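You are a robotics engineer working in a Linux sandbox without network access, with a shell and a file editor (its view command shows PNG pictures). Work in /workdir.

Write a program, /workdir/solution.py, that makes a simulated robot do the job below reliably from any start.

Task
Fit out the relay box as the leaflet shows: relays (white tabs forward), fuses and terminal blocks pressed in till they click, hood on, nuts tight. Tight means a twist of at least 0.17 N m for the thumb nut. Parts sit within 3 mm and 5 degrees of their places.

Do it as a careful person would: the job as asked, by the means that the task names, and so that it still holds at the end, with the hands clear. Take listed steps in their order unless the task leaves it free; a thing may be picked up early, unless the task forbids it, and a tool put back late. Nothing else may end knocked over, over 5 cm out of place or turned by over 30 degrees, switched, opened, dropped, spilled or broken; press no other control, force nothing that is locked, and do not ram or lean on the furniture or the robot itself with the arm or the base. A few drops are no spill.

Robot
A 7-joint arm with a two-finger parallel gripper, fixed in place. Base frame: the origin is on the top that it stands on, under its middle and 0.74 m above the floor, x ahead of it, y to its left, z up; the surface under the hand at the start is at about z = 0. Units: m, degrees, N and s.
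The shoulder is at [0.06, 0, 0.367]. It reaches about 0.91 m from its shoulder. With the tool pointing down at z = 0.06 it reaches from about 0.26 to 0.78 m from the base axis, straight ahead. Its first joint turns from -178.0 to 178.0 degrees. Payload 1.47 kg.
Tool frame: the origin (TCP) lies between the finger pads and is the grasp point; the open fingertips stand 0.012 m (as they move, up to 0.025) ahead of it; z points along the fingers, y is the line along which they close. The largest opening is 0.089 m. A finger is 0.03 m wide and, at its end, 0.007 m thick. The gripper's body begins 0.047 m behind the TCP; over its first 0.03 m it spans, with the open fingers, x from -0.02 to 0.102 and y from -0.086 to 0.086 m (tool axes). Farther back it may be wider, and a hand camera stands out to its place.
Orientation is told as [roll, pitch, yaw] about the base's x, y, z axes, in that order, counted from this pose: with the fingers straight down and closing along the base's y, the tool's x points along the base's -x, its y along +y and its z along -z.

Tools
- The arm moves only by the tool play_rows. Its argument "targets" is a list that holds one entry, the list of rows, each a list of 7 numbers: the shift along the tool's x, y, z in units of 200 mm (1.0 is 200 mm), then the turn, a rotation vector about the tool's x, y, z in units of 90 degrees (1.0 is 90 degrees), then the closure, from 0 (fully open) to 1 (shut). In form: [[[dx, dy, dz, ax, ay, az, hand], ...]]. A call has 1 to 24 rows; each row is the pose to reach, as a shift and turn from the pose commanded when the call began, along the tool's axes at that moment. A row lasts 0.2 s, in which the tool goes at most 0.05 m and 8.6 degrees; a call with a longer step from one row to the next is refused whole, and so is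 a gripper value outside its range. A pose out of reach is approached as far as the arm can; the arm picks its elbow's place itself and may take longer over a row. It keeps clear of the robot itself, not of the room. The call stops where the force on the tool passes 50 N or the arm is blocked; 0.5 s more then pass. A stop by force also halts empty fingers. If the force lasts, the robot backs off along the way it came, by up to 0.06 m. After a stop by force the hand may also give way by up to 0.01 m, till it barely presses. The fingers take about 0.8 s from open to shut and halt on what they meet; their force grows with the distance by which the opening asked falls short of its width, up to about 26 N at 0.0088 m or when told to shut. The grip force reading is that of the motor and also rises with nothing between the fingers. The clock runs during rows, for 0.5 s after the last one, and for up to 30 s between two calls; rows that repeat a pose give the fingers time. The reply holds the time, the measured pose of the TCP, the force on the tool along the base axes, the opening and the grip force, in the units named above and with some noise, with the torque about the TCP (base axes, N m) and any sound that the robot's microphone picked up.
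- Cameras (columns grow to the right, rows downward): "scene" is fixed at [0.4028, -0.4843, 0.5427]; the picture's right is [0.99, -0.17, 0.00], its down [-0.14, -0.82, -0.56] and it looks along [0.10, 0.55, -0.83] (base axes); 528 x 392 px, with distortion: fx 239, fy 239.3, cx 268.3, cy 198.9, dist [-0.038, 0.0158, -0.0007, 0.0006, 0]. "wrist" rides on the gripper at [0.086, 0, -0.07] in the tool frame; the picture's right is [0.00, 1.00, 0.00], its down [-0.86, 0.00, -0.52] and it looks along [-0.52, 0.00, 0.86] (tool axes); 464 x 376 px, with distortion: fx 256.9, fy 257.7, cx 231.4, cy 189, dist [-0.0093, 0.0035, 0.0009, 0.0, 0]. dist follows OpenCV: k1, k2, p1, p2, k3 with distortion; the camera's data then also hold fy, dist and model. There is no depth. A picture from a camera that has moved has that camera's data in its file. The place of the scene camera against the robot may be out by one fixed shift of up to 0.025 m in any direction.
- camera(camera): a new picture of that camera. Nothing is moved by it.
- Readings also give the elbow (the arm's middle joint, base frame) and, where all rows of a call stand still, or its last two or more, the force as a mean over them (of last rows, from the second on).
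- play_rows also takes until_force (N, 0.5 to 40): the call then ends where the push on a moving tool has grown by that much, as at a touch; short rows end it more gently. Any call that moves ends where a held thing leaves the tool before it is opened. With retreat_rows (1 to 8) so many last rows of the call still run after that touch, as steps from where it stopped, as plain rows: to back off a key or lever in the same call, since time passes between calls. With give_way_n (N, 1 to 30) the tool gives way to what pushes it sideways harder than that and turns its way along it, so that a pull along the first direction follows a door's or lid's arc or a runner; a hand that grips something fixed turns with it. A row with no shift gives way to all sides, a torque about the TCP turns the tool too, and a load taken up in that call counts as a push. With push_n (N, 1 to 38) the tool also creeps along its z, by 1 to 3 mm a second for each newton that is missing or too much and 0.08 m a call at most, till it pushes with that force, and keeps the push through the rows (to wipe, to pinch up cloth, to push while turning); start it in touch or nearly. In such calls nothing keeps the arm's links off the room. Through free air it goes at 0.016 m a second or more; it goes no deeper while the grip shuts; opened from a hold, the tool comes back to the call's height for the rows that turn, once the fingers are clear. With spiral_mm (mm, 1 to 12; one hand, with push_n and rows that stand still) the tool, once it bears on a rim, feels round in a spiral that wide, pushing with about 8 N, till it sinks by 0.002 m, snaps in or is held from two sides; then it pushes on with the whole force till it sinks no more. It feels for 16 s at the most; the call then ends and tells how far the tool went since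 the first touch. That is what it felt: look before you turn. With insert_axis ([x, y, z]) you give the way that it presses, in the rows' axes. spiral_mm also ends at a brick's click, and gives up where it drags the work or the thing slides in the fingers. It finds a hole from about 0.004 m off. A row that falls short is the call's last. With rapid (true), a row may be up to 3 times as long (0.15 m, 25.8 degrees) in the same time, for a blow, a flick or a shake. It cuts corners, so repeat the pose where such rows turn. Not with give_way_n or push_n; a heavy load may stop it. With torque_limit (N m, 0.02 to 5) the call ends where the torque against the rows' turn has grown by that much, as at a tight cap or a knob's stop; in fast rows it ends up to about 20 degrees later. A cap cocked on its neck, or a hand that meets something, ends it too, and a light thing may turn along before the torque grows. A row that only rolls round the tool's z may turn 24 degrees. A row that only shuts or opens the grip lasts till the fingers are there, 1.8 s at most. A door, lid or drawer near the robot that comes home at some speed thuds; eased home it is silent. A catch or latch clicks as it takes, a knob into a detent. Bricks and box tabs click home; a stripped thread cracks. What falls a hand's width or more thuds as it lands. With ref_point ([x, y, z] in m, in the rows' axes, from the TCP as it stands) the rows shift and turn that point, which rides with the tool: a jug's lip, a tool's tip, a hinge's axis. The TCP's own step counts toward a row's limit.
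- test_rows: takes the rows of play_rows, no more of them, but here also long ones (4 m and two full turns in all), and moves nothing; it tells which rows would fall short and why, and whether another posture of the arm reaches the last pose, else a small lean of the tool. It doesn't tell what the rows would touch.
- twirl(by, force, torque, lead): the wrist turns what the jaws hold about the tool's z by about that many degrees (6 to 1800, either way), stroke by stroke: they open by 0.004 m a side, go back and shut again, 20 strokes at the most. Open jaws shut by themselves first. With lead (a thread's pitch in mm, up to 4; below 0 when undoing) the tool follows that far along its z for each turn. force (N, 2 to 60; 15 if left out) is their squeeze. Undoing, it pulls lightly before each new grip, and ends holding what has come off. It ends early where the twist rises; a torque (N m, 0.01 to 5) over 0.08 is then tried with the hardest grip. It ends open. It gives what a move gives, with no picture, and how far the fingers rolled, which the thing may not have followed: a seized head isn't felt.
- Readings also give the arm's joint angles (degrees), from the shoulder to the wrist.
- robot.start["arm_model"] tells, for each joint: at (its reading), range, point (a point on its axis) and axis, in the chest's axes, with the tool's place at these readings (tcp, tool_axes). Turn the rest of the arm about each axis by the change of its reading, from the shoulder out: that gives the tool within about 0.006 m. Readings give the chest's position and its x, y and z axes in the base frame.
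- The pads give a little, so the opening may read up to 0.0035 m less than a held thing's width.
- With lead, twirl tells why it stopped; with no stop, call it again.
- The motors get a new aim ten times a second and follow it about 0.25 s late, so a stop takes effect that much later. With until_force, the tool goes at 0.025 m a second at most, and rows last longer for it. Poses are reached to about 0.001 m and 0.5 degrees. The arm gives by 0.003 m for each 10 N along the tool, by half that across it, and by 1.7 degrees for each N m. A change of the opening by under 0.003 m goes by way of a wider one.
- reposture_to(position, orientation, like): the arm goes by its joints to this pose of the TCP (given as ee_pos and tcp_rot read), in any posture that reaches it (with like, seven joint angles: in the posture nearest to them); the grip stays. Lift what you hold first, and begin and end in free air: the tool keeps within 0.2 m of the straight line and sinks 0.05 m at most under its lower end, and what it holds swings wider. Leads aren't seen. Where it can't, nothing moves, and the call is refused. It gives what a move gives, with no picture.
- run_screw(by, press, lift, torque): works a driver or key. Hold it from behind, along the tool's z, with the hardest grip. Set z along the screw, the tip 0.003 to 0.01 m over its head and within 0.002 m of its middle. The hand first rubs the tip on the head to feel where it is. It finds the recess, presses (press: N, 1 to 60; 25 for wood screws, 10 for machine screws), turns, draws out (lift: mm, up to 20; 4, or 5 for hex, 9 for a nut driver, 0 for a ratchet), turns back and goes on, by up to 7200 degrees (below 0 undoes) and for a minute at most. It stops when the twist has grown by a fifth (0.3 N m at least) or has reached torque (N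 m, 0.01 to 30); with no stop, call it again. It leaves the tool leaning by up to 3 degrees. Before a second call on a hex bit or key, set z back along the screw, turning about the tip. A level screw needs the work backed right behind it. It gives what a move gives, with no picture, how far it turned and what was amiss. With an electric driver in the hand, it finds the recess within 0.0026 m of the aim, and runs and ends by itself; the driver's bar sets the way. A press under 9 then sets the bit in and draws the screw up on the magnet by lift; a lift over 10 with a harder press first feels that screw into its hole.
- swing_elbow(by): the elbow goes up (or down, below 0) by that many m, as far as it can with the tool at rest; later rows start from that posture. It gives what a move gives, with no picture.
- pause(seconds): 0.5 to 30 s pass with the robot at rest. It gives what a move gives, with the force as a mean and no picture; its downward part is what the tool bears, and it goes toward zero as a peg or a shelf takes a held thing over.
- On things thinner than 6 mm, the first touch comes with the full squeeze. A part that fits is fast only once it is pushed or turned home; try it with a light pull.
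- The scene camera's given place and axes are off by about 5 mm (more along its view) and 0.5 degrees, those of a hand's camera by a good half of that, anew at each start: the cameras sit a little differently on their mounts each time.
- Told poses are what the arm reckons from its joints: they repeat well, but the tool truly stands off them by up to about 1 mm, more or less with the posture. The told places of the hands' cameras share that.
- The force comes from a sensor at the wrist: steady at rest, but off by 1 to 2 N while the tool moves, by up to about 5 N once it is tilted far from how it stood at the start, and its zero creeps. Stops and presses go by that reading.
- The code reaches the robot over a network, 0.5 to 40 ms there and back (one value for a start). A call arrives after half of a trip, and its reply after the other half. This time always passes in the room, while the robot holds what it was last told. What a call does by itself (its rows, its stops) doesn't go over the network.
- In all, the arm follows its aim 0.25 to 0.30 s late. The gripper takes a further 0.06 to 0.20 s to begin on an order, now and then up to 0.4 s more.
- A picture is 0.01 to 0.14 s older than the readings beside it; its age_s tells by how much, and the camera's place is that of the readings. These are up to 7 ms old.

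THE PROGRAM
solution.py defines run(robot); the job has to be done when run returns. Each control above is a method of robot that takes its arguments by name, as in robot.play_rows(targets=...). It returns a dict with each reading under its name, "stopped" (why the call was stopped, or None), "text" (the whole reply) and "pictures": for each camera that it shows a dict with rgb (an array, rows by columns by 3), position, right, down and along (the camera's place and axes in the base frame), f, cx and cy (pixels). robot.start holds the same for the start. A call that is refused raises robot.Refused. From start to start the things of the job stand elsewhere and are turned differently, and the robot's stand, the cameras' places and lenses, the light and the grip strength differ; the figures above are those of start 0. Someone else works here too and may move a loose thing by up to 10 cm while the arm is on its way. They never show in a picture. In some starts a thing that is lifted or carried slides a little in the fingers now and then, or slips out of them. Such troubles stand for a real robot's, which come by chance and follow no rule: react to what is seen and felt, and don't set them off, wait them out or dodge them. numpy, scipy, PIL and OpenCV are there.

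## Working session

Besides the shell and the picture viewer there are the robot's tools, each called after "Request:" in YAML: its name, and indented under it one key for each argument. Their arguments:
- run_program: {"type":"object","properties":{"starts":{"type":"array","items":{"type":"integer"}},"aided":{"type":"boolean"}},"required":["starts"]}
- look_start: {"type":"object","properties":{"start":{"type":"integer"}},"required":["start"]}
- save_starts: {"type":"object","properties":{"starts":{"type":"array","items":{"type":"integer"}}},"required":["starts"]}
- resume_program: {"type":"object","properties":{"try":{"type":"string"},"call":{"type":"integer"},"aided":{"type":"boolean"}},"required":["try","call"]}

Start 0 reads:
time_s: 0.0
ee_pos: [0.2741, -0.2641, 0.271]
tcp_rot: [0.0, 0.0, 0.0]
ft_force: [0.0, 0.0, 0.0]
wrist_torque: [0.0, 0.0, 0.0]
gripper_width: 0.0887
grasp_force: 0.1
joint angles: [-54.7, -21.3, 3.7, 147.8, 1.7, 53.5, 127.7]
elbow: [0.029, 0.0492, 0.659]
chest position: [0.0, 0.0002, 0.3671]
chest axes: [[1.0, 0.0, 0.0], [0.0, 1.0, 0.0], [0.0, 0.0, 1.0]]
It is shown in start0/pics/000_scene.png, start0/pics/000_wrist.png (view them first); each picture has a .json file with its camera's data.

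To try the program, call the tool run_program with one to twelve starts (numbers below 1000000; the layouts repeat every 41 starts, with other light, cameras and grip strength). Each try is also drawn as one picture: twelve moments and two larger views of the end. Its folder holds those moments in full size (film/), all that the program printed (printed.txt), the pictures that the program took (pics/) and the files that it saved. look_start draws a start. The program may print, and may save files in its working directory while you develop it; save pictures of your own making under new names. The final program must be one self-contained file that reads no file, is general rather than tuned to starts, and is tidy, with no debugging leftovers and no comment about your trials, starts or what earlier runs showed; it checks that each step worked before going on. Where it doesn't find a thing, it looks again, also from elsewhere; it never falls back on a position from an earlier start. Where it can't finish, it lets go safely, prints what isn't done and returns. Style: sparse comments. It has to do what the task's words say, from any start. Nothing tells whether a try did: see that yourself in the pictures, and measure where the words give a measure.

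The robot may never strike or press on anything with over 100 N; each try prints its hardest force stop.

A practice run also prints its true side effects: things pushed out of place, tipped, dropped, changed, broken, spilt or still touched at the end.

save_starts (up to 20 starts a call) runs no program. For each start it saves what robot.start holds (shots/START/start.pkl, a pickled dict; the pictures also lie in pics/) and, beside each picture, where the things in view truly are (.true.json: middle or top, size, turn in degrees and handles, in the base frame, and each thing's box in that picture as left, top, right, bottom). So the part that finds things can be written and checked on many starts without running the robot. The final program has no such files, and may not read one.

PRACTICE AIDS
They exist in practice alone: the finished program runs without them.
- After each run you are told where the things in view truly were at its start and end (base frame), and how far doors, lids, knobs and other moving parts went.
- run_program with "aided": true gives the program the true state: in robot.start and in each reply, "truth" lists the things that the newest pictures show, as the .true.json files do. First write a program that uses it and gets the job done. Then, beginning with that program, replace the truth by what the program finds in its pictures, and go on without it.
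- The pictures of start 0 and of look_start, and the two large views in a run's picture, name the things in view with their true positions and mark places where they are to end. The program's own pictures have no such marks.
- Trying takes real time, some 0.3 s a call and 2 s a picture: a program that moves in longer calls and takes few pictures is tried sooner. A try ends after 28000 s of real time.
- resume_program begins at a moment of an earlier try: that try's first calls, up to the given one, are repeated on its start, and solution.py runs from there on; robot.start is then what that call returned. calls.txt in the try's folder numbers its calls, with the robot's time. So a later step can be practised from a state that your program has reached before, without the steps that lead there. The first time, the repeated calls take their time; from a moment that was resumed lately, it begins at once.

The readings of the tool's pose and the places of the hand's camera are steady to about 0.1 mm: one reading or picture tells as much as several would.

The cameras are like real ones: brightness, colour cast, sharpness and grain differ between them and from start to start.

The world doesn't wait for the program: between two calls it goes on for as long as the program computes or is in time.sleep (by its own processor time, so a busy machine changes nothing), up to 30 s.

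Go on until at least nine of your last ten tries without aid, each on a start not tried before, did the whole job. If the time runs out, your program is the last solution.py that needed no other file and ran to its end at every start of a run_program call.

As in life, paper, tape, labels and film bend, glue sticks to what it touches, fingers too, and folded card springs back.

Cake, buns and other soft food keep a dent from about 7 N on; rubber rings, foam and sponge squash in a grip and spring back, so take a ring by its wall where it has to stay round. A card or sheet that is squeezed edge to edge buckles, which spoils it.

```bash
cd /workdir; ls -laR . | head -50; cat start0/pics/*.json; nproc; free -g; python3 --version
```

```text
.:
total 16
drwxr-xr-x  4 agent agent 4096 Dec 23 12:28 .
drwxr-xr-x 22 root  root  4096 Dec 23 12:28 ..
drwxr-xr-x  2 agent agent 4096 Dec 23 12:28 pics
drwxr-xr-x  3 agent agent 4096 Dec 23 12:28 start0

./pics:
total 8
drwxr-xr-x 2 agent agent 4096 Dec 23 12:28 .
drwxr-xr-x 4 agent agent 4096 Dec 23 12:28 ..

./start0:
total 12
drwxr-xr-x 3 agent agent 4096 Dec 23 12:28 .
drwxr-xr-x 4 agent agent 4096 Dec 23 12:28 ..
drwxr-xr-x 2 agent agent 4096 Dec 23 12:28 pics

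./start0/pics:
total 556
drwxr-xr-x 2 agent agent   4096 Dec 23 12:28 .
drwxr-xr-x 3 agent agent   4096 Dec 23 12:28 ..
-rw-r--r-- 1 agent agent    277 Jan  1  1970 000_scene.json
-rw-r--r-- 1 agent agent 294599 Jan  1  1970 000_scene.png
-rw-r--r-- 1 agent agent    273 Jan  1  1970 000_wrist.json
-rw-r--r-- 1 agent agent 256726 Jan  1  1970 000_wrist.png
{"position": [0.4028, -0.4843, 0.5427], "right": [0.9851, -0.1718, 0.0], "down": [-0.1423, -0.8163, -0.5598], "along": [0.0962, 0.5515, -0.8286], "f": 239.0, "cx": 268.3, "cy": 198.9, "fy": 239.3, "dist": [-0.038, 0.0158, -0.0007, 0.0006, 0], "model": "radial", "age_s": 0.101}{"position": [0.1892, -0.2643, 0.3411], "right": [-0.0001, 1.0, -0.0008], "down": [0.8563, 0.0004, 0.5165], "along": [0.5165, -0.0006, -0.8563], "f": 256.9, "cx": 231.4, "cy": 189.0, "fy": 257.7, "dist": [-0.0093, 0.0035, 0.0009, 0.0, 0], "model": "radial", "age_s": 0.039}2
               total        used        free      shared  buff/cache   available
Mem:               3           0           3           0           0           3
Swap:              0           0           0
Python 3.13.15
```

View /workdir/start0/pics/000_scene.png

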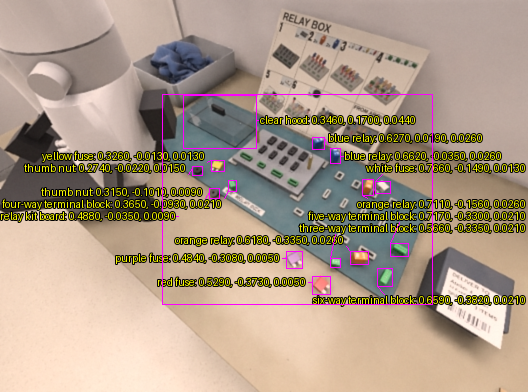

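View /workdir/start0/pics/000_wrist.png

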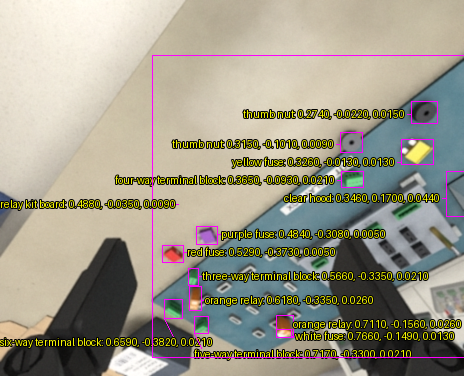

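Request:
save_starts:
  starts: [0,1,2,3,4,5,6,7,8,9,10,11,12,13,14,15,16,17,18,19]

```text
shots/0: start.pkl, pics/000_scene.true.json, pics/000_wrist.true.json
shots/1: start.pkl, pics/000_scene.true.json, pics/000_wrist.true.json
shots/2: start.pkl, pics/000_scene.true.json, pics/000_wrist.true.json
shots/3: start.pkl, pics/000_scene.true.json, pics/000_wrist.true.json
shots/4: start.pkl, pics/000_scene.true.json, pics/000_wrist.true.json
shots/5: start.pkl, pics/000_scene.true.json, pics/000_wrist.true.json
shots/6: start.pkl, pics/000_scene.true.json, pics/000_wrist.true.json
shots/7: start.pkl, pics/000_scene.true.json, pics/000_wrist.true.json
shots/8: start.pkl, pics/000_scene.true.json, pics/000_wrist.true.json
shots/9: start.pkl, pics/000_scene.true.json, pics/000_wrist.true.json
shots/10: start.pkl, pics/000_scene.true.json, pics/000_wrist.true.json
shots/11: start.pkl, pics/000_scene.true.json, pics/000_wrist.true.json
shots/12: start.pkl, pics/000_scene.true.json, pics/000_wrist.true.json
shots/13: start.pkl, pics/000_scene.true.json, pics/000_wrist.true.json
shots/14: start.pkl, pics/000_scene.true.json, pics/000_wrist.true.json
shots/15: start.pkl, pics/000_scene.true.json, pics/000_wrist.true.json
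shots/16: start.pkl, pics/000_scene.true.json, pics/000_wrist.true.json
shots/17: start.pkl, pics/000_scene.true.json, pics/000_wrist.true.json
shots/18: start.pkl, pics/000_scene.true.json, pics/000_wrist.true.json
shots/19: start.pkl, pics/000_scene.true.json, pics/000_wrist.true.json
```

Request:
look_start:
  start: 1

```text
time_s: 0.0
ee_pos: [0.4513, 0.2862, 0.3405]
tcp_rot: [-0.1, -0.1, 0.2]
ft_force: [0.0, 0.0, 0.0]
wrist_torque: [0.0, 0.0, 0.0]
gripper_width: 0.0888
grasp_force: 0.0
joint angles: [29.5, 2.4, 6.8, 112.0, -0.5, 65.6, -143.7]
elbow: [0.113, 0.0371, 0.658]
chest position: [-0.0001, 0.0, 0.3671]
chest axes: [[1.0, 0.0, 0.0], [0.0, 1.0, 0.0], [0.0, 0.0, 1.0]]
pictures: runs/002_start1/pics/000_scene.png, runs/002_start1/pics/000_wrist.png
```

```bash
cd /workdir; ls -R shots/0; cat shots/0/pics/000_scene.true.json; echo; python3 -c "
import pickle
d=pickle.load(open('shots/0/start.pkl','rb'))
for k,v in d.items():
    if k=='pictures':
        for c,p in v.items(): print(c,{a:(b if a!='rgb' else b.shape) for a,b in p.items()})
    else: print(k,v)
"; pip list 2>/dev/null; which gcc g++ cc
```

```text
shots/0:
pics
start.pkl

shots/0/pics:
000_scene.json
000_scene.png
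000_scene.true.json
000_wrist.json
000_wrist.png
000_wrist.true.json
{"time_s": 0.0, "things": [{"name": "clear hood", "centre": [0.346, 0.17, 0.044], "size": [0.208, 0.102, 0.071], "yaw": -45.0, "tilt": 0, "foot_top_z": [0.008, 0.079], "box": [183, 95, 256, 148]}, {"name": "blue relay", "centre": [0.662, -0.035, 0.026], "size": [0.016, 0.028, 0.036], "yaw": 177.0, "tilt": 0, "foot_top_z": [0.008, 0.044], "box": [330, 148, 340, 163]}, {"name": "orange relay", "centre": [0.618, -0.335, 0.026], "size": [0.016, 0.028, 0.036], "yaw": -103.0, "tilt": 0, "foot_top_z": [0.008, 0.044], "box": [350, 251, 368, 264]}, {"name": "orange relay", "centre": [0.711, -0.156, 0.026], "size": [0.016, 0.028, 0.036], "yaw": -33.0, "tilt": 0, "foot_top_z": [0.008, 0.044], "box": [362, 179, 373, 195]}, {"name": "blue relay", "centre": [0.627, 0.019, 0.026], "size": [0.016, 0.028, 0.036], "yaw": 101.0, "tilt": 0, "foot_top_z": [0.008, 0.044], "box": [312, 137, 324, 149]}, {"name": "red fuse", "centre": [0.529, -0.373, 0.005], "size": [0.012, 0.028, 0.03], "yaw": 128.0, "tilt": 87, "foot_top_z": [-0.001, 0.012], "box": [312, 276, 330, 294]}, {"name": "yellow fuse", "centre": [0.326, -0.013, 0.013], "size": [0.012, 0.028, 0.03], "yaw": 62.0, "tilt": 87, "foot_top_z": [0.007, 0.02], "box": [211, 160, 224, 171]}, {"name": "purple fuse", "centre": [0.484, -0.308, 0.005], "size": [0.012, 0.028, 0.03], "yaw": 109.0, "tilt": 87, "foot_top_z": [-0.001, 0.012], "box": [286, 251, 302, 268]}, {"name": "white fuse", "centre": [0.766, -0.149, 0.013], "size": [0.012, 0.028, 0.03], "yaw": -156.0, "tilt": 87, "foot_top_z": [0.007, 0.02], "box": [375, 181, 390, 193]}, {"name": "six-way terminal block", "centre": [0.659, -0.382, 0.021], "size": [0.032, 0.013, 0.025], "yaw": 41.0, "tilt": 0, "foot_top_z": [0.008, 0.033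], "box": [377, 268, 392, 286]}, {"name": "three-way terminal block", "centre": [0.566, -0.335, 0.021], "size": [0.017, 0.013, 0.025], "yaw": 160.0, "tilt": 0, "foot_top_z": [0.008, 0.033], "box": [330, 258, 340, 267]}, {"name": "five-way terminal block", "centre": [0.717, -0.33, 0.021], "size": [0.027, 0.013, 0.025], "yaw": 133.0, "tilt": 0, "foot_top_z": [0.008, 0.033], "box": [390, 243, 408, 256]}, {"name": "four-way terminal block", "centre": [0.365, -0.093, 0.021], "size": [0.022, 0.013, 0.025], "yaw": 103.0, "tilt": 0, "foot_top_z": [0.008, 0.033], "box": [228, 180, 236, 191]}, {"name": "thumb nut", "centre": [0.315, -0.101, 0.009], "size": [0.025, 0.025, 0.014], "yaw": -64.0, "tilt": 16, "foot_top_z": [-0.002, 0.02], "box": [209, 188, 219, 198]}, {"name": "thumb nut", "centre": [0.274, -0.022, 0.015], "size": [0.025, 0.025, 0.014], "yaw": 48.0, "tilt": 0, "foot_top_z": [0.008, 0.022], "box": [192, 166, 202, 175]}, {"name": "relay kit board", "centre": [0.488, -0.035, 0.009], "size": [0.8, 0.32, 0.017], "yaw": -45.0, "tilt": 0, "foot_top_z": [0.0, 0.017], "box": [162, 94, 432, 304]}]}
stopped None
text time_s: 0.0
ee_pos: [0.2741, -0.2641, 0.271]
tcp_rot: [0.0, 0.0, 0.0]
ft_force: [0.0, 0.0, 0.0]
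wrist_torque: [0.0, 0.0, 0.0]
gripper_width: 0.0887
grasp_force: 0.1
joint angles: [-54.7, -21.3, 3.7, 147.8, 1.7, 53.5, 127.7]
elbow: [0.029, 0.0492, 0.659]
chest position: [0.0, 0.0002, 0.3671]
chest axes: [[1.0, 0.0, 0.0], [0.0, 1.0, 0.0], [0.0, 0.0, 1.0]]
time_s 0.0
ee_pos [0.2741, -0.2641, 0.271]
tcp_rot [0.0, 0.0, 0.0]
ft_force [0.0, 0.0, 0.0]
wrist_torque [0.0, 0.0, 0.0]
gripper_width 0.0887
grasp_force 0.1
joint angles [-54.7, -21.3, 3.7, 147.8, 1.7, 53.5, 127.7]
elbow [0.029, 0.0492, 0.659]
chest position [0.0, 0.0002, 0.3671]
chest axes [[1.0, 0.0, 0.0], [0.0, 1.0, 0.0], [0.0, 0.0, 1.0]]
scene {'position': array([ 0.4028, -0.4843,  0.5427]), 'right': array([ 0.9851, -0.1718,  0.    ]), 'down': array([-0.1423, -0.8163, -0.5598]), 'along': array([ 0.0962,  0.5515, -0.8286]), 'f': 239.0, 'cx': 268.3, 'cy': 198.9, 'fy': 239.3, 'dist': array([-0.038 ,  0.0158, -0.0007,  0.0006,  0.    ]), 'model': 'radial', 'age_s': 0.101, 'rgb': (392, 528, 3)}
wrist {'position': array([ 0.1892, -0.2643,  0.3411]), 'right': array([-1.e-04,  1.e+00, -8.e-04]), 'down': array([8.563e-01, 4.000e-04, 5.165e-01]), 'along': array([ 5.165e-01, -6.000e-04, -8.563e-01]), 'f': 256.9, 'cx': 231.4, 'cy': 189.0, 'fy': 257.7, 'dist': array([-0.0093,  0.0035,  0.0009,  0.    ,  0.    ]), 'model': 'radial', 'age_s': 0.039, 'rgb': (376, 464, 3)}
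arm_model {'at': [-54.73, -21.35, 3.68, 147.79, 1.67, 53.5, 127.67], 'range': [[-175.0, 175.0], [-116.0, 118.0], [-175.0, 175.0], [-3.0, 181.0], [-175.0, 175.0], [-95.0, 178.0], [-175.0, 175.0]], 'point': [[0.06, 0.0, 0.0], [0.06, 0.0, 0.0], [-0.0016, 0.0871, 0.2729], [0.0293, 0.0492, 0.292], [0.2277, -0.2038, 0.1507], [0.2277, -0.2038, 0.1507], [0.2743, -0.2639, 0.0537]], 'axis': [[0.0, 0.0, 1.0], [0.8164, 0.5775, 0.0], [-0.2102, 0.2972, 0.9314], [0.7802, 0.6251, -0.0233], [0.4918, -0.6362, -0.5945], [0.7911, 0.6116, 0.0], [0.0003, -0.0003, -1.0]], 'slides': [False, False, False, False, False, False, False], 'tcp': [0.2743, -0.264, -0.0961], 'tool_axes': [[-1.0, -0.0006, -0.0003], [-0.0006, 1.0, -0.0003], [0.0003, -0.0003, -1.0]]}which: no gcc in (/usr/local/sbin:/usr/local/bin:/usr/sbin:/usr/bin:/sbin:/bin)
which: no g++ in (/usr/local/sbin:/usr/local/bin:/usr/sbin:/usr/bin:/sbin:/bin)
which: no cc in (/usr/local/sbin:/usr/local/bin:/usr/sbin:/usr/bin:/sbin:/bin)
```

View /workdir/runs/002_start1/pics/000_scene.png

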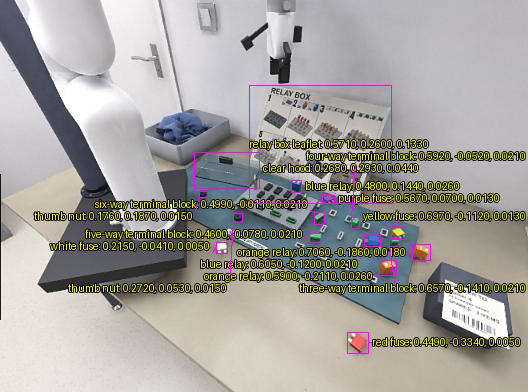

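View /workdir/runs/002_start1/pics/000_wrist.png

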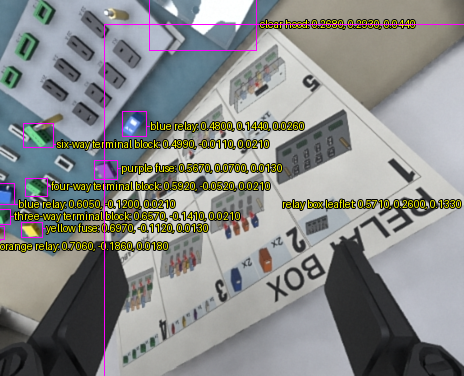

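Request:
save_starts:
  starts: [20,21,22,23,24,25,26,27,28,29]

```text
shots/20: start.pkl, pics/000_scene.true.json, pics/000_wrist.true.json
shots/21: start.pkl, pics/000_scene.true.json, pics/000_wrist.true.json
shots/22: start.pkl, pics/000_scene.true.json, pics/000_wrist.true.json
shots/23: start.pkl, pics/000_scene.true.json, pics/000_wrist.true.json
shots/24: start.pkl, pics/000_scene.true.json, pics/000_wrist.true.json
shots/25: start.pkl, pics/000_scene.true.json, pics/000_wrist.true.json
shots/26: start.pkl, pics/000_scene.true.json, pics/000_wrist.true.json
shots/27: start.pkl, pics/000_scene.true.json, pics/000_wrist.true.json
shots/28: start.pkl, pics/000_scene.true.json, pics/000_wrist.true.json
shots/29: start.pkl, pics/000_scene.true.json, pics/000_wrist.true.json
```

```bash
cd /workdir; cat > survey.py <<'E'
import json,pickle,sys,glob
import numpy as np
for s in range(int(sys.argv[1]),int(sys.argv[2])):
    th={}
    d=pickle.load(open(f'shots/{s}/start.pkl','rb'))
    L=[]
    for c in ('scene','wrist'):
        for t in json.load(open(f'shots/{s}/pics/000_{c}.true.json'))['things']:
            k=(t['name'],tuple(t['centre']))
            th[k]=t
    print('== start',s,d['ee_pos'],d['tcp_rot'],d['pictures']['scene']['position'],len(th))
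    for k,t in sorted(th.items()):
        print('  %-26s'%t['name'],t['centre'],t['size'],t['yaw'],t['tilt'],t['foot_top_z'],{a:b for a,b in t.items() if a not in('name','centre','size','yaw','tilt','foot_top_z','box')} or '')
E
python3 survey.py 0 12
```

```text
== start 0 [0.2741, -0.2641, 0.271] [0.0, 0.0, 0.0] [ 0.4028 -0.4843  0.5427] 16
  blue relay                 [0.627, 0.019, 0.026] [0.016, 0.028, 0.036] 101.0 0 [0.008, 0.044] 
  blue relay                 [0.662, -0.035, 0.026] [0.016, 0.028, 0.036] 177.0 0 [0.008, 0.044] 
  clear hood                 [0.346, 0.17, 0.044] [0.208, 0.102, 0.071] -45.0 0 [0.008, 0.079] 
  five-way terminal block    [0.717, -0.33, 0.021] [0.027, 0.013, 0.025] 133.0 0 [0.008, 0.033] 
  four-way terminal block    [0.365, -0.093, 0.021] [0.022, 0.013, 0.025] 103.0 0 [0.008, 0.033] 
  orange relay               [0.618, -0.335, 0.026] [0.016, 0.028, 0.036] -103.0 0 [0.008, 0.044] 
  orange relay               [0.711, -0.156, 0.026] [0.016, 0.028, 0.036] -33.0 0 [0.008, 0.044] 
  purple fuse                [0.484, -0.308, 0.005] [0.012, 0.028, 0.03] 109.0 87 [-0.001, 0.012] 
  red fuse                   [0.529, -0.373, 0.005] [0.012, 0.028, 0.03] 128.0 87 [-0.001, 0.012] 
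  relay kit board            [0.488, -0.035, 0.009] [0.8, 0.32, 0.017] -45.0 0 [0.0, 0.017] 
  six-way terminal block     [0.659, -0.382, 0.021] [0.032, 0.013, 0.025] 41.0 0 [0.008, 0.033] 
  three-way terminal block   [0.566, -0.335, 0.021] [0.017, 0.013, 0.025] 160.0 0 [0.008, 0.033] 
  thumb nut                  [0.274, -0.022, 0.015] [0.025, 0.025, 0.014] 48.0 0 [0.008, 0.022] 
  thumb nut                  [0.315, -0.101, 0.009] [0.025, 0.025, 0.014] -64.0 16 [-0.002, 0.02] 
  white fuse                 [0.766, -0.149, 0.013] [0.012, 0.028, 0.03] -156.0 87 [0.007, 0.02] 
  yellow fuse                [0.326, -0.013, 0.013] [0.012, 0.028, 0.03] 62.0 87 [0.007, 0.02] 
== start 1 [0.4513, 0.2862, 0.3405] [-0.1, -0.1, 0.2] [ 0.2253 -0.4787  0.5482] 16
  blue relay                 [0.48, 0.144, 0.026] [0.016, 0.028, 0.036] -130.0 0 [0.008, 0.044] 
  blue relay                 [0.605, -0.12, 0.021] [0.016, 0.028, 0.036] 61.0 90 [0.008, 0.033] 
  clear hood                 [0.268, 0.293, 0.044] [0.208, 0.102, 0.071] 149.0 0 [0.008, 0.079] 
  five-way terminal block    [0.46, -0.078, 0.021] [0.027, 0.013, 0.025] 155.0 0 [0.008, 0.033] 
  four-way terminal block    [0.592, -0.052, 0.021] [0.022, 0.013, 0.025] -138.0 0 [0.008, 0.033] 
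  orange relay               [0.59, -0.211, 0.026] [0.016, 0.028, 0.036] -93.0 0 [0.008, 0.044] 
  orange relay               [0.706, -0.186, 0.018] [0.016, 0.028, 0.036] 42.0 0 [0.0, 0.036] 
  purple fuse                [0.567, 0.07, 0.013] [0.012, 0.028, 0.03] 104.0 87 [0.007, 0.02] 
  red fuse                   [0.449, -0.334, 0.005] [0.012, 0.028, 0.03] -56.0 87 [-0.001, 0.012] 
  relay box leaflet          [0.571, 0.26, 0.133] [0.42, 0.193, 0.265] -45.0 0 [0.0, 0.265] 
  six-way terminal block     [0.499, -0.011, 0.021] [0.032, 0.013, 0.025] -153.0 0 [0.008, 0.033] 
  three-way terminal block   [0.657, -0.141, 0.021] [0.017, 0.013, 0.025] 167.0 0 [0.008, 0.033] 
  thumb nut                  [0.176, 0.187, 0.015] [0.025, 0.025, 0.014] -163.0 0 [0.008, 0.022] 
  thumb nut                  [0.272, 0.053, 0.015] [0.025, 0.025, 0.014] -171.0 0 [0.008, 0.022] 
  white fuse                 [0.215, -0.041, 0.005] [0.012, 0.028, 0.03] 93.0 87 [-0.001, 0.012] 
  yellow fuse                [0.697, -0.112, 0.013] [0.012, 0.028, 0.03] 99.0 87 [0.007, 0.02] 
== start 2 [0.4049, 0.2239, 0.3468] [0.0, 0.0, 0.0] [0.0709 0.636  0.5476] 16
  blue relay                 [0.355, -0.209, 0.018] [0.016, 0.028, 0.036] -107.0 0 [0.0, 0.036] 
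  blue relay                 [0.742, -0.219, 0.026] [0.016, 0.028, 0.036] -174.0 0 [0.008, 0.044] 
  clear hood                 [0.311, 0.205, 0.044] [0.208, 0.102, 0.071] -45.0 0 [0.008, 0.079] 
  five-way terminal block    [0.482, -0.219, 0.021] [0.027, 0.013, 0.025] -45.0 0 [0.008, 0.033] 
  four-way terminal block    [0.552, -0.339, 0.013] [0.022, 0.013, 0.025] -74.0 0 [0.0, 0.025] 
  orange relay               [0.396, -0.122, 0.026] [0.016, 0.028, 0.036] 75.0 0 [0.008, 0.044] 
  orange relay               [0.441, -0.134, 0.026] [0.016, 0.028, 0.036] -58.0 0 [0.008, 0.044] 
  purple fuse                [0.501, -0.271, 0.013] [0.012, 0.028, 0.03] 9.0 87 [0.007, 0.02] 
  red fuse                   [0.649, -0.309, 0.013] [0.012, 0.028, 0.03] 99.0 87 [0.007, 0.02] 
  relay box leaflet          [0.642, 0.189, 0.133] [0.42, 0.193, 0.265] -45.0 0 [0.0, 0.265] 
  six-way terminal block     [0.764, -0.117, 0.021] [0.032, 0.013, 0.025] 40.0 0 [0.008, 0.033] 
  three-way terminal block   [0.394, -0.211, 0.007] [0.017, 0.013, 0.025] -53.0 90 [0.0, 0.013] 
  thumb nut                  [0.282, -0.035, 0.015] [0.025, 0.025, 0.014] 58.0 0 [0.008, 0.022] 
  thumb nut                  [0.382, 0.25, 0.015] [0.025, 0.025, 0.014] 44.0 0 [0.008, 0.022] 
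  white fuse                 [0.705, -0.334, 0.011] [0.012, 0.028, 0.03] 178.0 109 [0.0, 0.021] 
  yellow fuse                [0.583, -0.279, 0.018] [0.012, 0.028, 0.03] -159.0 86 [0.006, 0.03] 
== start 3 [0.3688, -0.3801, 0.2687] [0.0, 0.0, 0.0] [0.0493 0.6296 0.7064] 16
  blue relay                 [0.604, -0.209, 0.026] [0.016, 0.028, 0.036] 63.0 0 [0.008, 0.044] 
  blue relay                 [0.667, -0.021, 0.026] [0.016, 0.028, 0.036] 27.0 0 [0.008, 0.044] 
  clear hood                 [0.342, 0.257, 0.044] [0.208, 0.102, 0.071] -157.0 0 [0.008, 0.079] 
  five-way terminal block    [0.78, -0.146, 0.021] [0.027, 0.013, 0.025] 127.0 0 [0.008, 0.033] 
  four-way terminal block    [0.803, -0.231, 0.021] [0.022, 0.013, 0.025] 164.0 0 [0.008, 0.033] 
  orange relay               [0.541, -0.364, 0.008] [0.016, 0.028, 0.036] -138.0 90 [0.0, 0.016] 
  orange relay               [0.585, -0.13, 0.016] [0.016, 0.028, 0.036] 8.0 90 [0.008, 0.024] 
  purple fuse                [0.429, -0.165, 0.013] [0.012, 0.028, 0.03] -162.0 87 [0.007, 0.02] 
  red fuse                   [0.713, -0.064, 0.013] [0.012, 0.028, 0.03] -7.0 87 [0.007, 0.02] 
  relay kit board            [0.488, -0.035, 0.009] [0.8, 0.32, 0.017] -45.0 0 [0.0, 0.017] 
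  six-way terminal block     [0.634, -0.354, 0.021] [0.032, 0.013, 0.025] -67.0 0 [0.008, 0.033] 
  three-way terminal block   [0.447, 0.136, 0.021] [0.017, 0.013, 0.025] -172.0 0 [0.008, 0.033] 
  thumb nut                  [0.262, 0.138, 0.015] [0.025, 0.025, 0.014] 130.0 0 [0.008, 0.022] 
  thumb nut                  [0.409, -0.109, 0.015] [0.025, 0.025, 0.014] 50.0 0 [0.008, 0.022] 
  white fuse                 [0.72, -0.225, 0.013] [0.012, 0.028, 0.03] -114.0 87 [0.007, 0.02] 
  yellow fuse                [0.681, -0.29, 0.013] [0.012, 0.028, 0.03] 12.0 87 [0.007, 0.02] 
== start 4 [0.4672, 0.259, 0.2743] [0.0, -0.1, -0.1] [0.0569 0.4875 0.7016] 16
  blue relay                 [0.441, -0.21, 0.026] [0.016, 0.028, 0.036] -156.0 0 [0.008, 0.044] 
  blue relay                 [0.603, -0.25, 0.026] [0.016, 0.028, 0.036] -79.0 3 [0.008, 0.045] 
  clear hood                 [0.336, 0.156, 0.044] [0.208, 0.102, 0.071] 133.0 0 [0.008, 0.079] 
  five-way terminal block    [0.387, -0.073, 0.021] [0.027, 0.013, 0.025] 109.0 0 [0.008, 0.033] 
  four-way terminal block    [0.485, -0.163, 0.021] [0.022, 0.013, 0.025] 42.0 0 [0.008, 0.033] 
  orange relay               [0.746, -0.093, 0.026] [0.016, 0.028, 0.036] -71.0 0 [0.008, 0.044] 
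  orange relay               [0.824, -0.274, 0.026] [0.016, 0.028, 0.036] 154.0 0 [0.008, 0.044] 
  purple fuse                [0.72, -0.446, 0.012] [0.012, 0.028, 0.03] 128.0 97 [0.0, 0.024] 
  red fuse                   [0.76, -0.356, 0.013] [0.012, 0.028, 0.03] -142.0 87 [0.007, 0.02] 
  relay box leaflet          [0.713, 0.119, 0.133] [0.42, 0.193, 0.265] -45.0 0 [0.0, 0.265] 
  six-way terminal block     [0.54, -0.368, 0.013] [0.032, 0.013, 0.025] -87.0 0 [0.0, 0.025] 
  three-way terminal block   [0.631, 0.004, 0.021] [0.017, 0.013, 0.025] 15.0 0 [0.008, 0.033] 
  thumb nut                  [0.381, -0.221, 0.007] [0.025, 0.025, 0.014] 45.0 0 [0.0, 0.014] 
  thumb nut                  [0.416, 0.195, 0.015] [0.025, 0.025, 0.014] 159.0 0 [0.008, 0.022] 
  white fuse                 [0.674, -0.042, 0.013] [0.012, 0.028, 0.03] 59.0 87 [0.007, 0.02] 
  yellow fuse                [0.447, -0.125, 0.013] [0.012, 0.028, 0.03] -111.0 87 [0.007, 0.02] 
== start 5 [0.4573, 0.2276, 0.3054] [0.0, 0.0, -0.2] [0.0498 0.6275 0.5433] 16
  blue relay                 [0.509, -0.158, 0.026] [0.016, 0.028, 0.036] 167.0 6 [0.007, 0.046] 
  blue relay                 [0.642, -0.232, 0.026] [0.016, 0.028, 0.036] -115.0 0 [0.008, 0.044] 
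  clear hood                 [0.276, 0.24, 0.044] [0.208, 0.102, 0.071] -45.0 0 [0.008, 0.079] 
  five-way terminal block    [0.518, -0.335, 0.007] [0.027, 0.013, 0.025] 136.0 90 [0.0, 0.013] 
  four-way terminal block    [0.591, 0.045, 0.021] [0.022, 0.013, 0.025] -62.0 0 [0.008, 0.033] 
  orange relay               [0.41, -0.14, 0.026] [0.016, 0.028, 0.036] 100.0 0 [0.008, 0.044] 
  orange relay               [0.702, -0.237, 0.026] [0.016, 0.028, 0.036] 91.0 0 [0.008, 0.044] 
  purple fuse                [0.444, -0.196, 0.013] [0.012, 0.028, 0.03] -170.0 87 [0.007, 0.02] 
  red fuse                   [0.497, 0.154, 0.013] [0.012, 0.028, 0.03] 73.0 87 [0.007, 0.02] 
  relay box leaflet          [0.606, 0.225, 0.133] [0.42, 0.193, 0.265] -45.0 0 [0.0, 0.265] 
  six-way terminal block     [0.74, -0.18, 0.021] [0.032, 0.013, 0.025] 145.0 0 [0.008, 0.033] 
  three-way terminal block   [0.75, -0.072, 0.021] [0.017, 0.013, 0.025] 85.0 0 [0.008, 0.033] 
  thumb nut                  [0.214, 0.062, 0.015] [0.025, 0.025, 0.014] -140.0 0 [0.008, 0.022] 
  thumb nut                  [0.248, 0.035, 0.015] [0.025, 0.025, 0.014] 21.0 0 [0.008, 0.022] 
  white fuse                 [0.659, -0.052, 0.013] [0.012, 0.028, 0.03] 31.0 87 [0.007, 0.02] 
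  yellow fuse                [0.231, -0.094, 0.005] [0.012, 0.028, 0.03] -35.0 87 [-0.001, 0.012] 
== start 6 [0.4431, -0.0041, 0.3546] [-0.2, -0.1, -0.1] [ 0.395  -0.4815  0.5453] 15
  blue relay                 [0.152, -0.253, 0.026] [0.016, 0.028, 0.036] 168.0 0 [0.008, 0.044] 
  blue relay                 [0.197, -0.2, 0.026] [0.016, 0.028, 0.036] 175.0 0 [0.008, 0.044] 
  clear hood                 [0.625, -0.365, 0.044] [0.208, 0.102, 0.071] 180.0 0 [0.008, 0.079] 
  five-way terminal block    [0.419, -0.438, 0.021] [0.027, 0.013, 0.025] -11.0 0 [0.008, 0.033] 
  four-way terminal block    [0.238, -0.438, 0.021] [0.022, 0.013, 0.025] 72.0 0 [0.008, 0.033] 
  orange relay               [0.296, -0.187, 0.026] [0.016, 0.028, 0.036] -74.0 0 [0.008, 0.044] 
  orange relay               [0.316, -0.448, 0.026] [0.016, 0.028, 0.036] -44.0 0 [0.008, 0.044] 
  purple fuse                [0.216, -0.262, 0.013] [0.012, 0.028, 0.03] -179.0 87 [0.007, 0.02] 
  red fuse                   [0.25, -0.288, 0.016] [0.012, 0.028, 0.03] -4.0 97 [0.008, 0.023] 
  six-way terminal block     [0.065, -0.472, 0.021] [0.032, 0.013, 0.025] -78.0 0 [0.008, 0.033] 
  three-way terminal block   [0.184, -0.052, 0.013] [0.017, 0.013, 0.025] 134.0 0 [0.0, 0.025] 
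  thumb nut                  [0.471, -0.154, 0.011] [0.025, 0.025, 0.014] -76.0 49 [-0.004, 0.027] 
  thumb nut                  [0.518, -0.205, 0.015] [0.025, 0.025, 0.014] 81.0 0 [0.008, 0.022] 
  white fuse                 [0.194, -0.453, 0.013] [0.012, 0.028, 0.03] 142.0 87 [0.007, 0.02] 
  yellow fuse                [0.378, -0.203, 0.013] [0.012, 0.028, 0.03] -24.0 87 [0.007, 0.02] 
== start 7 [0.3161, -0.2129, 0.2875] [0.0, 0.0, -0.1] [ 0.389  -0.6364  0.5438] 16
  blue relay                 [0.169, -0.138, 0.026] [0.016, 0.028, 0.036] -145.0 0 [0.008, 0.044] 
  blue relay                 [0.358, -0.543, 0.026] [0.016, 0.028, 0.036] -166.0 0 [0.008, 0.044] 
  clear hood                 [0.38, 0.011, 0.044] [0.208, 0.102, 0.071] -95.0 0 [0.008, 0.079] 
  five-way terminal block    [0.232, -0.29, 0.021] [0.027, 0.013, 0.025] 142.0 0 [0.008, 0.033] 
  four-way terminal block    [0.182, -0.261, 0.021] [0.022, 0.013, 0.025] -134.0 0 [0.008, 0.033] 
  orange relay               [0.254, -0.595, 0.026] [0.016, 0.028, 0.036] 79.0 0 [0.008, 0.044] 
  orange relay               [0.447, -0.415, 0.026] [0.016, 0.028, 0.036] 178.0 0 [0.008, 0.044] 
  purple fuse                [0.149, -0.381, 0.009] [0.012, 0.028, 0.03] 9.0 71 [-0.004, 0.023] 
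  red fuse                   [0.34, -0.363, 0.013] [0.012, 0.028, 0.03] 12.0 87 [0.007, 0.02] 
  relay box base             [0.34, -0.22, 0.047] [0.22, 0.15, 0.077] -90.0 0 [0.008, 0.085] 
  six-way terminal block     [0.276, -0.405, 0.021] [0.032, 0.013, 0.025] 68.0 0 [0.008, 0.033] 
  three-way terminal block   [0.115, -0.446, 0.009] [0.017, 0.013, 0.025] -5.0 90 [0.0, 0.017] 
  thumb nut                  [0.24, 0.045, 0.015] [0.025, 0.025, 0.014] -90.0 0 [0.008, 0.022] 
  thumb nut                  [0.282, -0.066, 0.015] [0.025, 0.025, 0.014] -50.0 0 [0.008, 0.022] 
  white fuse                 [0.435, -0.61, 0.013] [0.012, 0.028, 0.03] 77.0 87 [0.007, 0.02] 
  yellow fuse                [0.432, -0.532, 0.013] [0.012, 0.028, 0.03] -23.0 87 [0.007, 0.02] 
== start 8 [0.4609, 0.0373, 0.3021] [-0.1, 0.1, 0.0] [ 0.4079 -0.6343  0.6984] 16
  blue relay                 [0.444, -0.168, 0.026] [0.016, 0.028, 0.036] 31.0 0 [0.008, 0.044] 
  blue relay                 [0.683, -0.211, 0.026] [0.016, 0.028, 0.036] -130.0 0 [0.008, 0.044] 
  clear hood                 [0.276, 0.24, 0.044] [0.208, 0.102, 0.071] -45.0 0 [0.008, 0.079] 
  five-way terminal block    [0.575, -0.298, 0.021] [0.027, 0.013, 0.025] 82.0 0 [0.008, 0.033] 
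  four-way terminal block    [0.339, -0.018, 0.021] [0.022, 0.013, 0.025] -86.0 0 [0.008, 0.033] 
  orange relay               [0.639, -0.145, 0.026] [0.016, 0.028, 0.036] -64.0 0 [0.008, 0.044] 
  orange relay               [0.64, -0.224, 0.026] [0.016, 0.028, 0.036] 77.0 0 [0.008, 0.044] 
  purple fuse                [0.747, -0.099, 0.013] [0.012, 0.028, 0.03] -110.0 87 [0.007, 0.02] 
  red fuse                   [0.547, -0.177, 0.013] [0.012, 0.028, 0.03] 55.0 87 [0.007, 0.02] 
  relay box base             [0.431, 0.049, 0.047] [0.22, 0.15, 0.077] -45.0 0 [0.008, 0.085] 
  six-way terminal block     [0.576, 0.066, 0.021] [0.032, 0.013, 0.025] 170.0 0 [0.008, 0.033] 
  three-way terminal block   [0.329, -0.063, 0.021] [0.017, 0.013, 0.025] -48.0 0 [0.008, 0.033] 
  thumb nut                  [0.195, -0.09, 0.007] [0.025, 0.025, 0.014] 41.0 0 [0.0, 0.014] 
  thumb nut                  [0.27, 0.027, 0.015] [0.025, 0.025, 0.014] -92.0 0 [0.008, 0.022] 
  white fuse                 [0.588, -0.218, 0.013] [0.012, 0.028, 0.03] -146.0 87 [0.007, 0.02] 
  yellow fuse                [0.674, -0.295, 0.01] [0.012, 0.028, 0.03] 135.0 95 [0.0, 0.02] 
== start 9 [0.3432, 0.3296, 0.3114] [0.0, 0.0, 0.0] [ 0.3935 -0.4788  0.7084] 16
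  blue relay                 [0.482, 0.105, 0.018] [0.016, 0.028, 0.036] -80.0 0 [0.0, 0.036] 
  blue relay                 [0.522, 0.255, 0.026] [0.016, 0.028, 0.036] -95.0 0 [0.008, 0.044] 
  clear hood                 [0.075, 0.365, 0.044] [0.208, 0.102, 0.071] 0.0 0 [0.008, 0.079] 
  five-way terminal block    [0.307, 0.46, 0.021] [0.027, 0.013, 0.025] 25.0 0 [0.008, 0.033] 
  four-way terminal block    [0.345, 0.185, 0.021] [0.022, 0.013, 0.025] 3.0 0 [0.008, 0.033] 
  orange relay               [0.337, 0.229, 0.026] [0.016, 0.028, 0.036] -88.0 0 [0.008, 0.044] 
  orange relay               [0.454, 0.191, 0.026] [0.016, 0.028, 0.036] -178.0 0 [0.008, 0.044] 
  purple fuse                [0.624, 0.261, 0.013] [0.012, 0.028, 0.03] 148.0 87 [0.007, 0.02] 
  red fuse                   [0.407, 0.174, 0.013] [0.012, 0.028, 0.03] 126.0 87 [0.007, 0.02] 
  relay box base             [0.32, 0.34, 0.047] [0.22, 0.15, 0.077] 0.0 0 [0.008, 0.085] 
  relay kit board            [0.32, 0.32, 0.009] [0.8, 0.32, 0.017] 0.0 0 [0.0, 0.017] 
  six-way terminal block     [0.509, 0.2, 0.021] [0.032, 0.013, 0.025] -135.0 0 [0.008, 0.033] 
  three-way terminal block   [0.221, 0.465, 0.021] [0.017, 0.013, 0.025] 22.0 0 [0.008, 0.033] 
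  thumb nut                  [0.286, 0.153, 0.011] [0.025, 0.025, 0.014] -94.0 44 [-0.003, 0.025] 
  white fuse                 [0.602, 0.497, 0.008] [0.012, 0.028, 0.03] -110.0 64 [-0.004, 0.02] 
  yellow fuse                [0.695, 0.294, 0.013] [0.012, 0.028, 0.03] 36.0 87 [0.007, 0.02] 
== start 10 [0.4795, -0.2346, 0.3038] [0.1, 0.0, 0.1] [0.0635 0.483  0.5478] 16
  address label              [0.696, -0.393, 0.075] [0.1, 0.092, 0.0] -45.0 0 [0.074, 0.076] 
  blue relay                 [0.532, -0.153, 0.026] [0.016, 0.028, 0.036] 22.0 0 [0.008, 0.044] 
  blue relay                 [0.559, 0.074, 0.026] [0.016, 0.028, 0.036] -51.0 0 [0.008, 0.044] 
  clear hood                 [0.267, 0.334, 0.044] [0.208, 0.102, 0.071] 49.0 0 [0.008, 0.079] 
  five-way terminal block    [0.344, -0.033, 0.021] [0.027, 0.013, 0.025] -10.0 0 [0.008, 0.033] 
  four-way terminal block    [0.698, -0.104, 0.021] [0.022, 0.013, 0.025] -69.0 0 [0.008, 0.033] 
  orange relay               [0.411, -0.253, 0.008] [0.016, 0.028, 0.036] 16.0 90 [0.0, 0.016] 
  orange relay               [0.74, -0.129, 0.026] [0.016, 0.028, 0.036] -166.0 0 [0.008, 0.044] 
  purple fuse                [0.618, -0.231, 0.013] [0.012, 0.028, 0.03] 70.0 87 [0.007, 0.02] 
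  red fuse                   [0.393, -0.06, 0.013] [0.012, 0.028, 0.03] -43.0 87 [0.007, 0.02] 
  six-way terminal block     [0.695, -0.281, 0.007] [0.032, 0.013, 0.025] -133.0 90 [0.0, 0.013] 
  three-way terminal block   [0.616, -0.038, 0.017] [0.017, 0.013, 0.025] -74.0 90 [0.008, 0.025] 
  thumb nut                  [0.217, 0.125, 0.015] [0.025, 0.025, 0.014] -150.0 0 [0.008, 0.022] 
  thumb nut                  [0.272, -0.137, 0.007] [0.025, 0.025, 0.014] -34.0 0 [0.0, 0.014] 
  white fuse                 [0.291, 0.032, 0.013] [0.012, 0.028, 0.03] 179.0 87 [0.007, 0.02] 
  yellow fuse                [0.276, 0.121, 0.013] [0.012, 0.028, 0.03] 36.0 87 [0.007, 0.02] 
== start 11 [0.2529, 0.4019, 0.3307] [0.1, -0.1, 0.1] [0.3961 0.4879 0.5408] 16
  blue relay                 [0.651, 0.325, 0.026] [0.016, 0.028, 0.036] 76.0 3 [0.008, 0.045] 
  blue relay                 [0.737, 0.298, 0.017] [0.016, 0.028, 0.036] 83.0 56 [-0.004, 0.039] 
  clear hood                 [0.075, 0.365, 0.044] [0.208, 0.102, 0.071] 0.0 0 [0.008, 0.079] 
  five-way terminal block    [0.709, 0.168, 0.021] [0.027, 0.013, 0.025] 79.0 0 [0.008, 0.033] 
  four-way terminal block    [0.504, 0.268, 0.021] [0.022, 0.013, 0.025] 172.0 0 [0.008, 0.033] 
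  orange relay               [0.337, 0.188, 0.026] [0.016, 0.028, 0.036] 156.0 0 [0.008, 0.044] 
  orange relay               [0.469, 0.341, 0.026] [0.016, 0.028, 0.036] -78.0 0 [0.008, 0.044] 
  purple fuse                [0.382, 0.166, 0.013] [0.012, 0.028, 0.03] 13.0 87 [0.007, 0.02] 
  red fuse                   [0.632, 0.364, 0.013] [0.012, 0.028, 0.03] -122.0 87 [0.007, 0.02] 
  relay box leaflet          [0.32, 0.588, 0.133] [0.42, 0.193, 0.265] 0.0 0 [0.0, 0.265] 
  six-way terminal block     [0.584, 0.275, 0.021] [0.032, 0.013, 0.025] -79.0 0 [0.008, 0.033] 
  three-way terminal block   [0.175, 0.204, 0.021] [0.017, 0.013, 0.025] -99.0 0 [0.008, 0.033] 
  thumb nut                  [0.039, 0.265, 0.015] [0.025, 0.025, 0.014] 164.0 0 [0.008, 0.022] 
  thumb nut                  [0.136, 0.461, 0.015] [0.025, 0.025, 0.014] -156.0 0 [0.008, 0.022] 
  white fuse                 [0.691, 0.474, 0.013] [0.012, 0.028, 0.03] -19.0 87 [0.007, 0.02] 
  yellow fuse                [0.681, 0.279, 0.013] [0.012, 0.028, 0.03] -159.0 87 [0.007, 0.02] 
```

Request:
save_starts:
  starts: [30,31,32,33,34,35,36,37,38,39,40,41,42]

```text
shots/30: start.pkl, pics/000_scene.true.json, pics/000_wrist.true.json
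shots/31: start.pkl, pics/000_scene.true.json, pics/000_wrist.true.json
shots/32: start.pkl, pics/000_scene.true.json, pics/000_wrist.true.json
shots/33: start.pkl, pics/000_scene.true.json, pics/000_wrist.true.json
shots/34: start.pkl, pics/000_scene.true.json, pics/000_wrist.true.json
shots/35: start.pkl, pics/000_scene.true.json, pics/000_wrist.true.json
shots/36: start.pkl, pics/000_scene.true.json, pics/000_wrist.true.json
shots/37: start.pkl, pics/000_scene.true.json, pics/000_wrist.true.json
shots/38: start.pkl, pics/000_scene.true.json, pics/000_wrist.true.json
shots/39: start.pkl, pics/000_scene.true.json, pics/000_wrist.true.json
shots/40: start.pkl, pics/000_scene.true.json, pics/000_wrist.true.json
shots/41: start.pkl, pics/000_scene.true.json, pics/000_wrist.true.json
shots/42: start.pkl, pics/000_scene.true.json, pics/000_wrist.true.json
```

```bash
cd /workdir; cat > mont.py <<'E'
import sys,cv2,numpy as np
def mont(files,out,cols=3,scale=1.0,labels=None):
    ims=[cv2.imread(f) if isinstance(f,str) else f for f in files]
    ims=[cv2.resize(i,None,fx=scale,fy=scale,interpolation=cv2.INTER_CUBIC) if scale!=1 else i.copy() for i in ims]
    h=max(i.shape[0] for i in ims);w=max(i.shape[1] for i in ims)
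    rows=(len(ims)+cols-1)//cols
    M=np.zeros((rows*h,cols*w,3),np.uint8)
    for k,i in enumerate(ims):
        if labels: cv2.putText(i,str(labels[k]),(4,16),0,0.5,(0,0,255),2)
        M[k//cols*h:k//cols*h+i.shape[0],k%cols*w:k%cols*w+i.shape[1]]=i
    cv2.imwrite(out,M)
if __name__=='__main__':
    mont(sys.argv[4:],sys.argv[1],int(sys.argv[2]),float(sys.argv[3]),[f.split('/')[-1][:3] for f in sys.argv[4:]])
E
mkdir -p v; python3 -c "
from mont import mont
S=list(range(2,14))
mont([f'shots/{s}/pics/000_scene.png' for s in S],'v/m.png',3,1,S)
"; python3 -c "import cv2,scipy,numpy;print(cv2.__version__,scipy.__version__,numpy.__version__)"; python3 -m pip list 2>/dev/null; ls $(python3 -c "import numpy,os;print(os.path.dirname(os.path.dirname(numpy.__file__)))")
```

```text
4.12.0 1.16.1 2.3.5
OpenGL
PIL
__pycache__
absl
absl_py-2.2.2.dist-info
etils
etils-1.12.0.dist-info
fsspec
fsspec-2024.12.0.dist-info
glfw
glfw-2.10.0.dist-info
importlib_resources
importlib_resources-6.4.4.dist-info
mujoco
mujoco-3.10.0.dist-info
mujoco.libs
numpy
numpy-2.3.5.dist-info
numpy.libs
pillow-12.3.0.dist-info
pillow.libs
pyopengl-3.1.10.dist-info
scipy
scipy-1.16.1.dist-info
scipy.libs
typing_extensions-4.15.0.dist-info
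typing_extensions.py
zipp
zipp-3.21.0.dist-info
```

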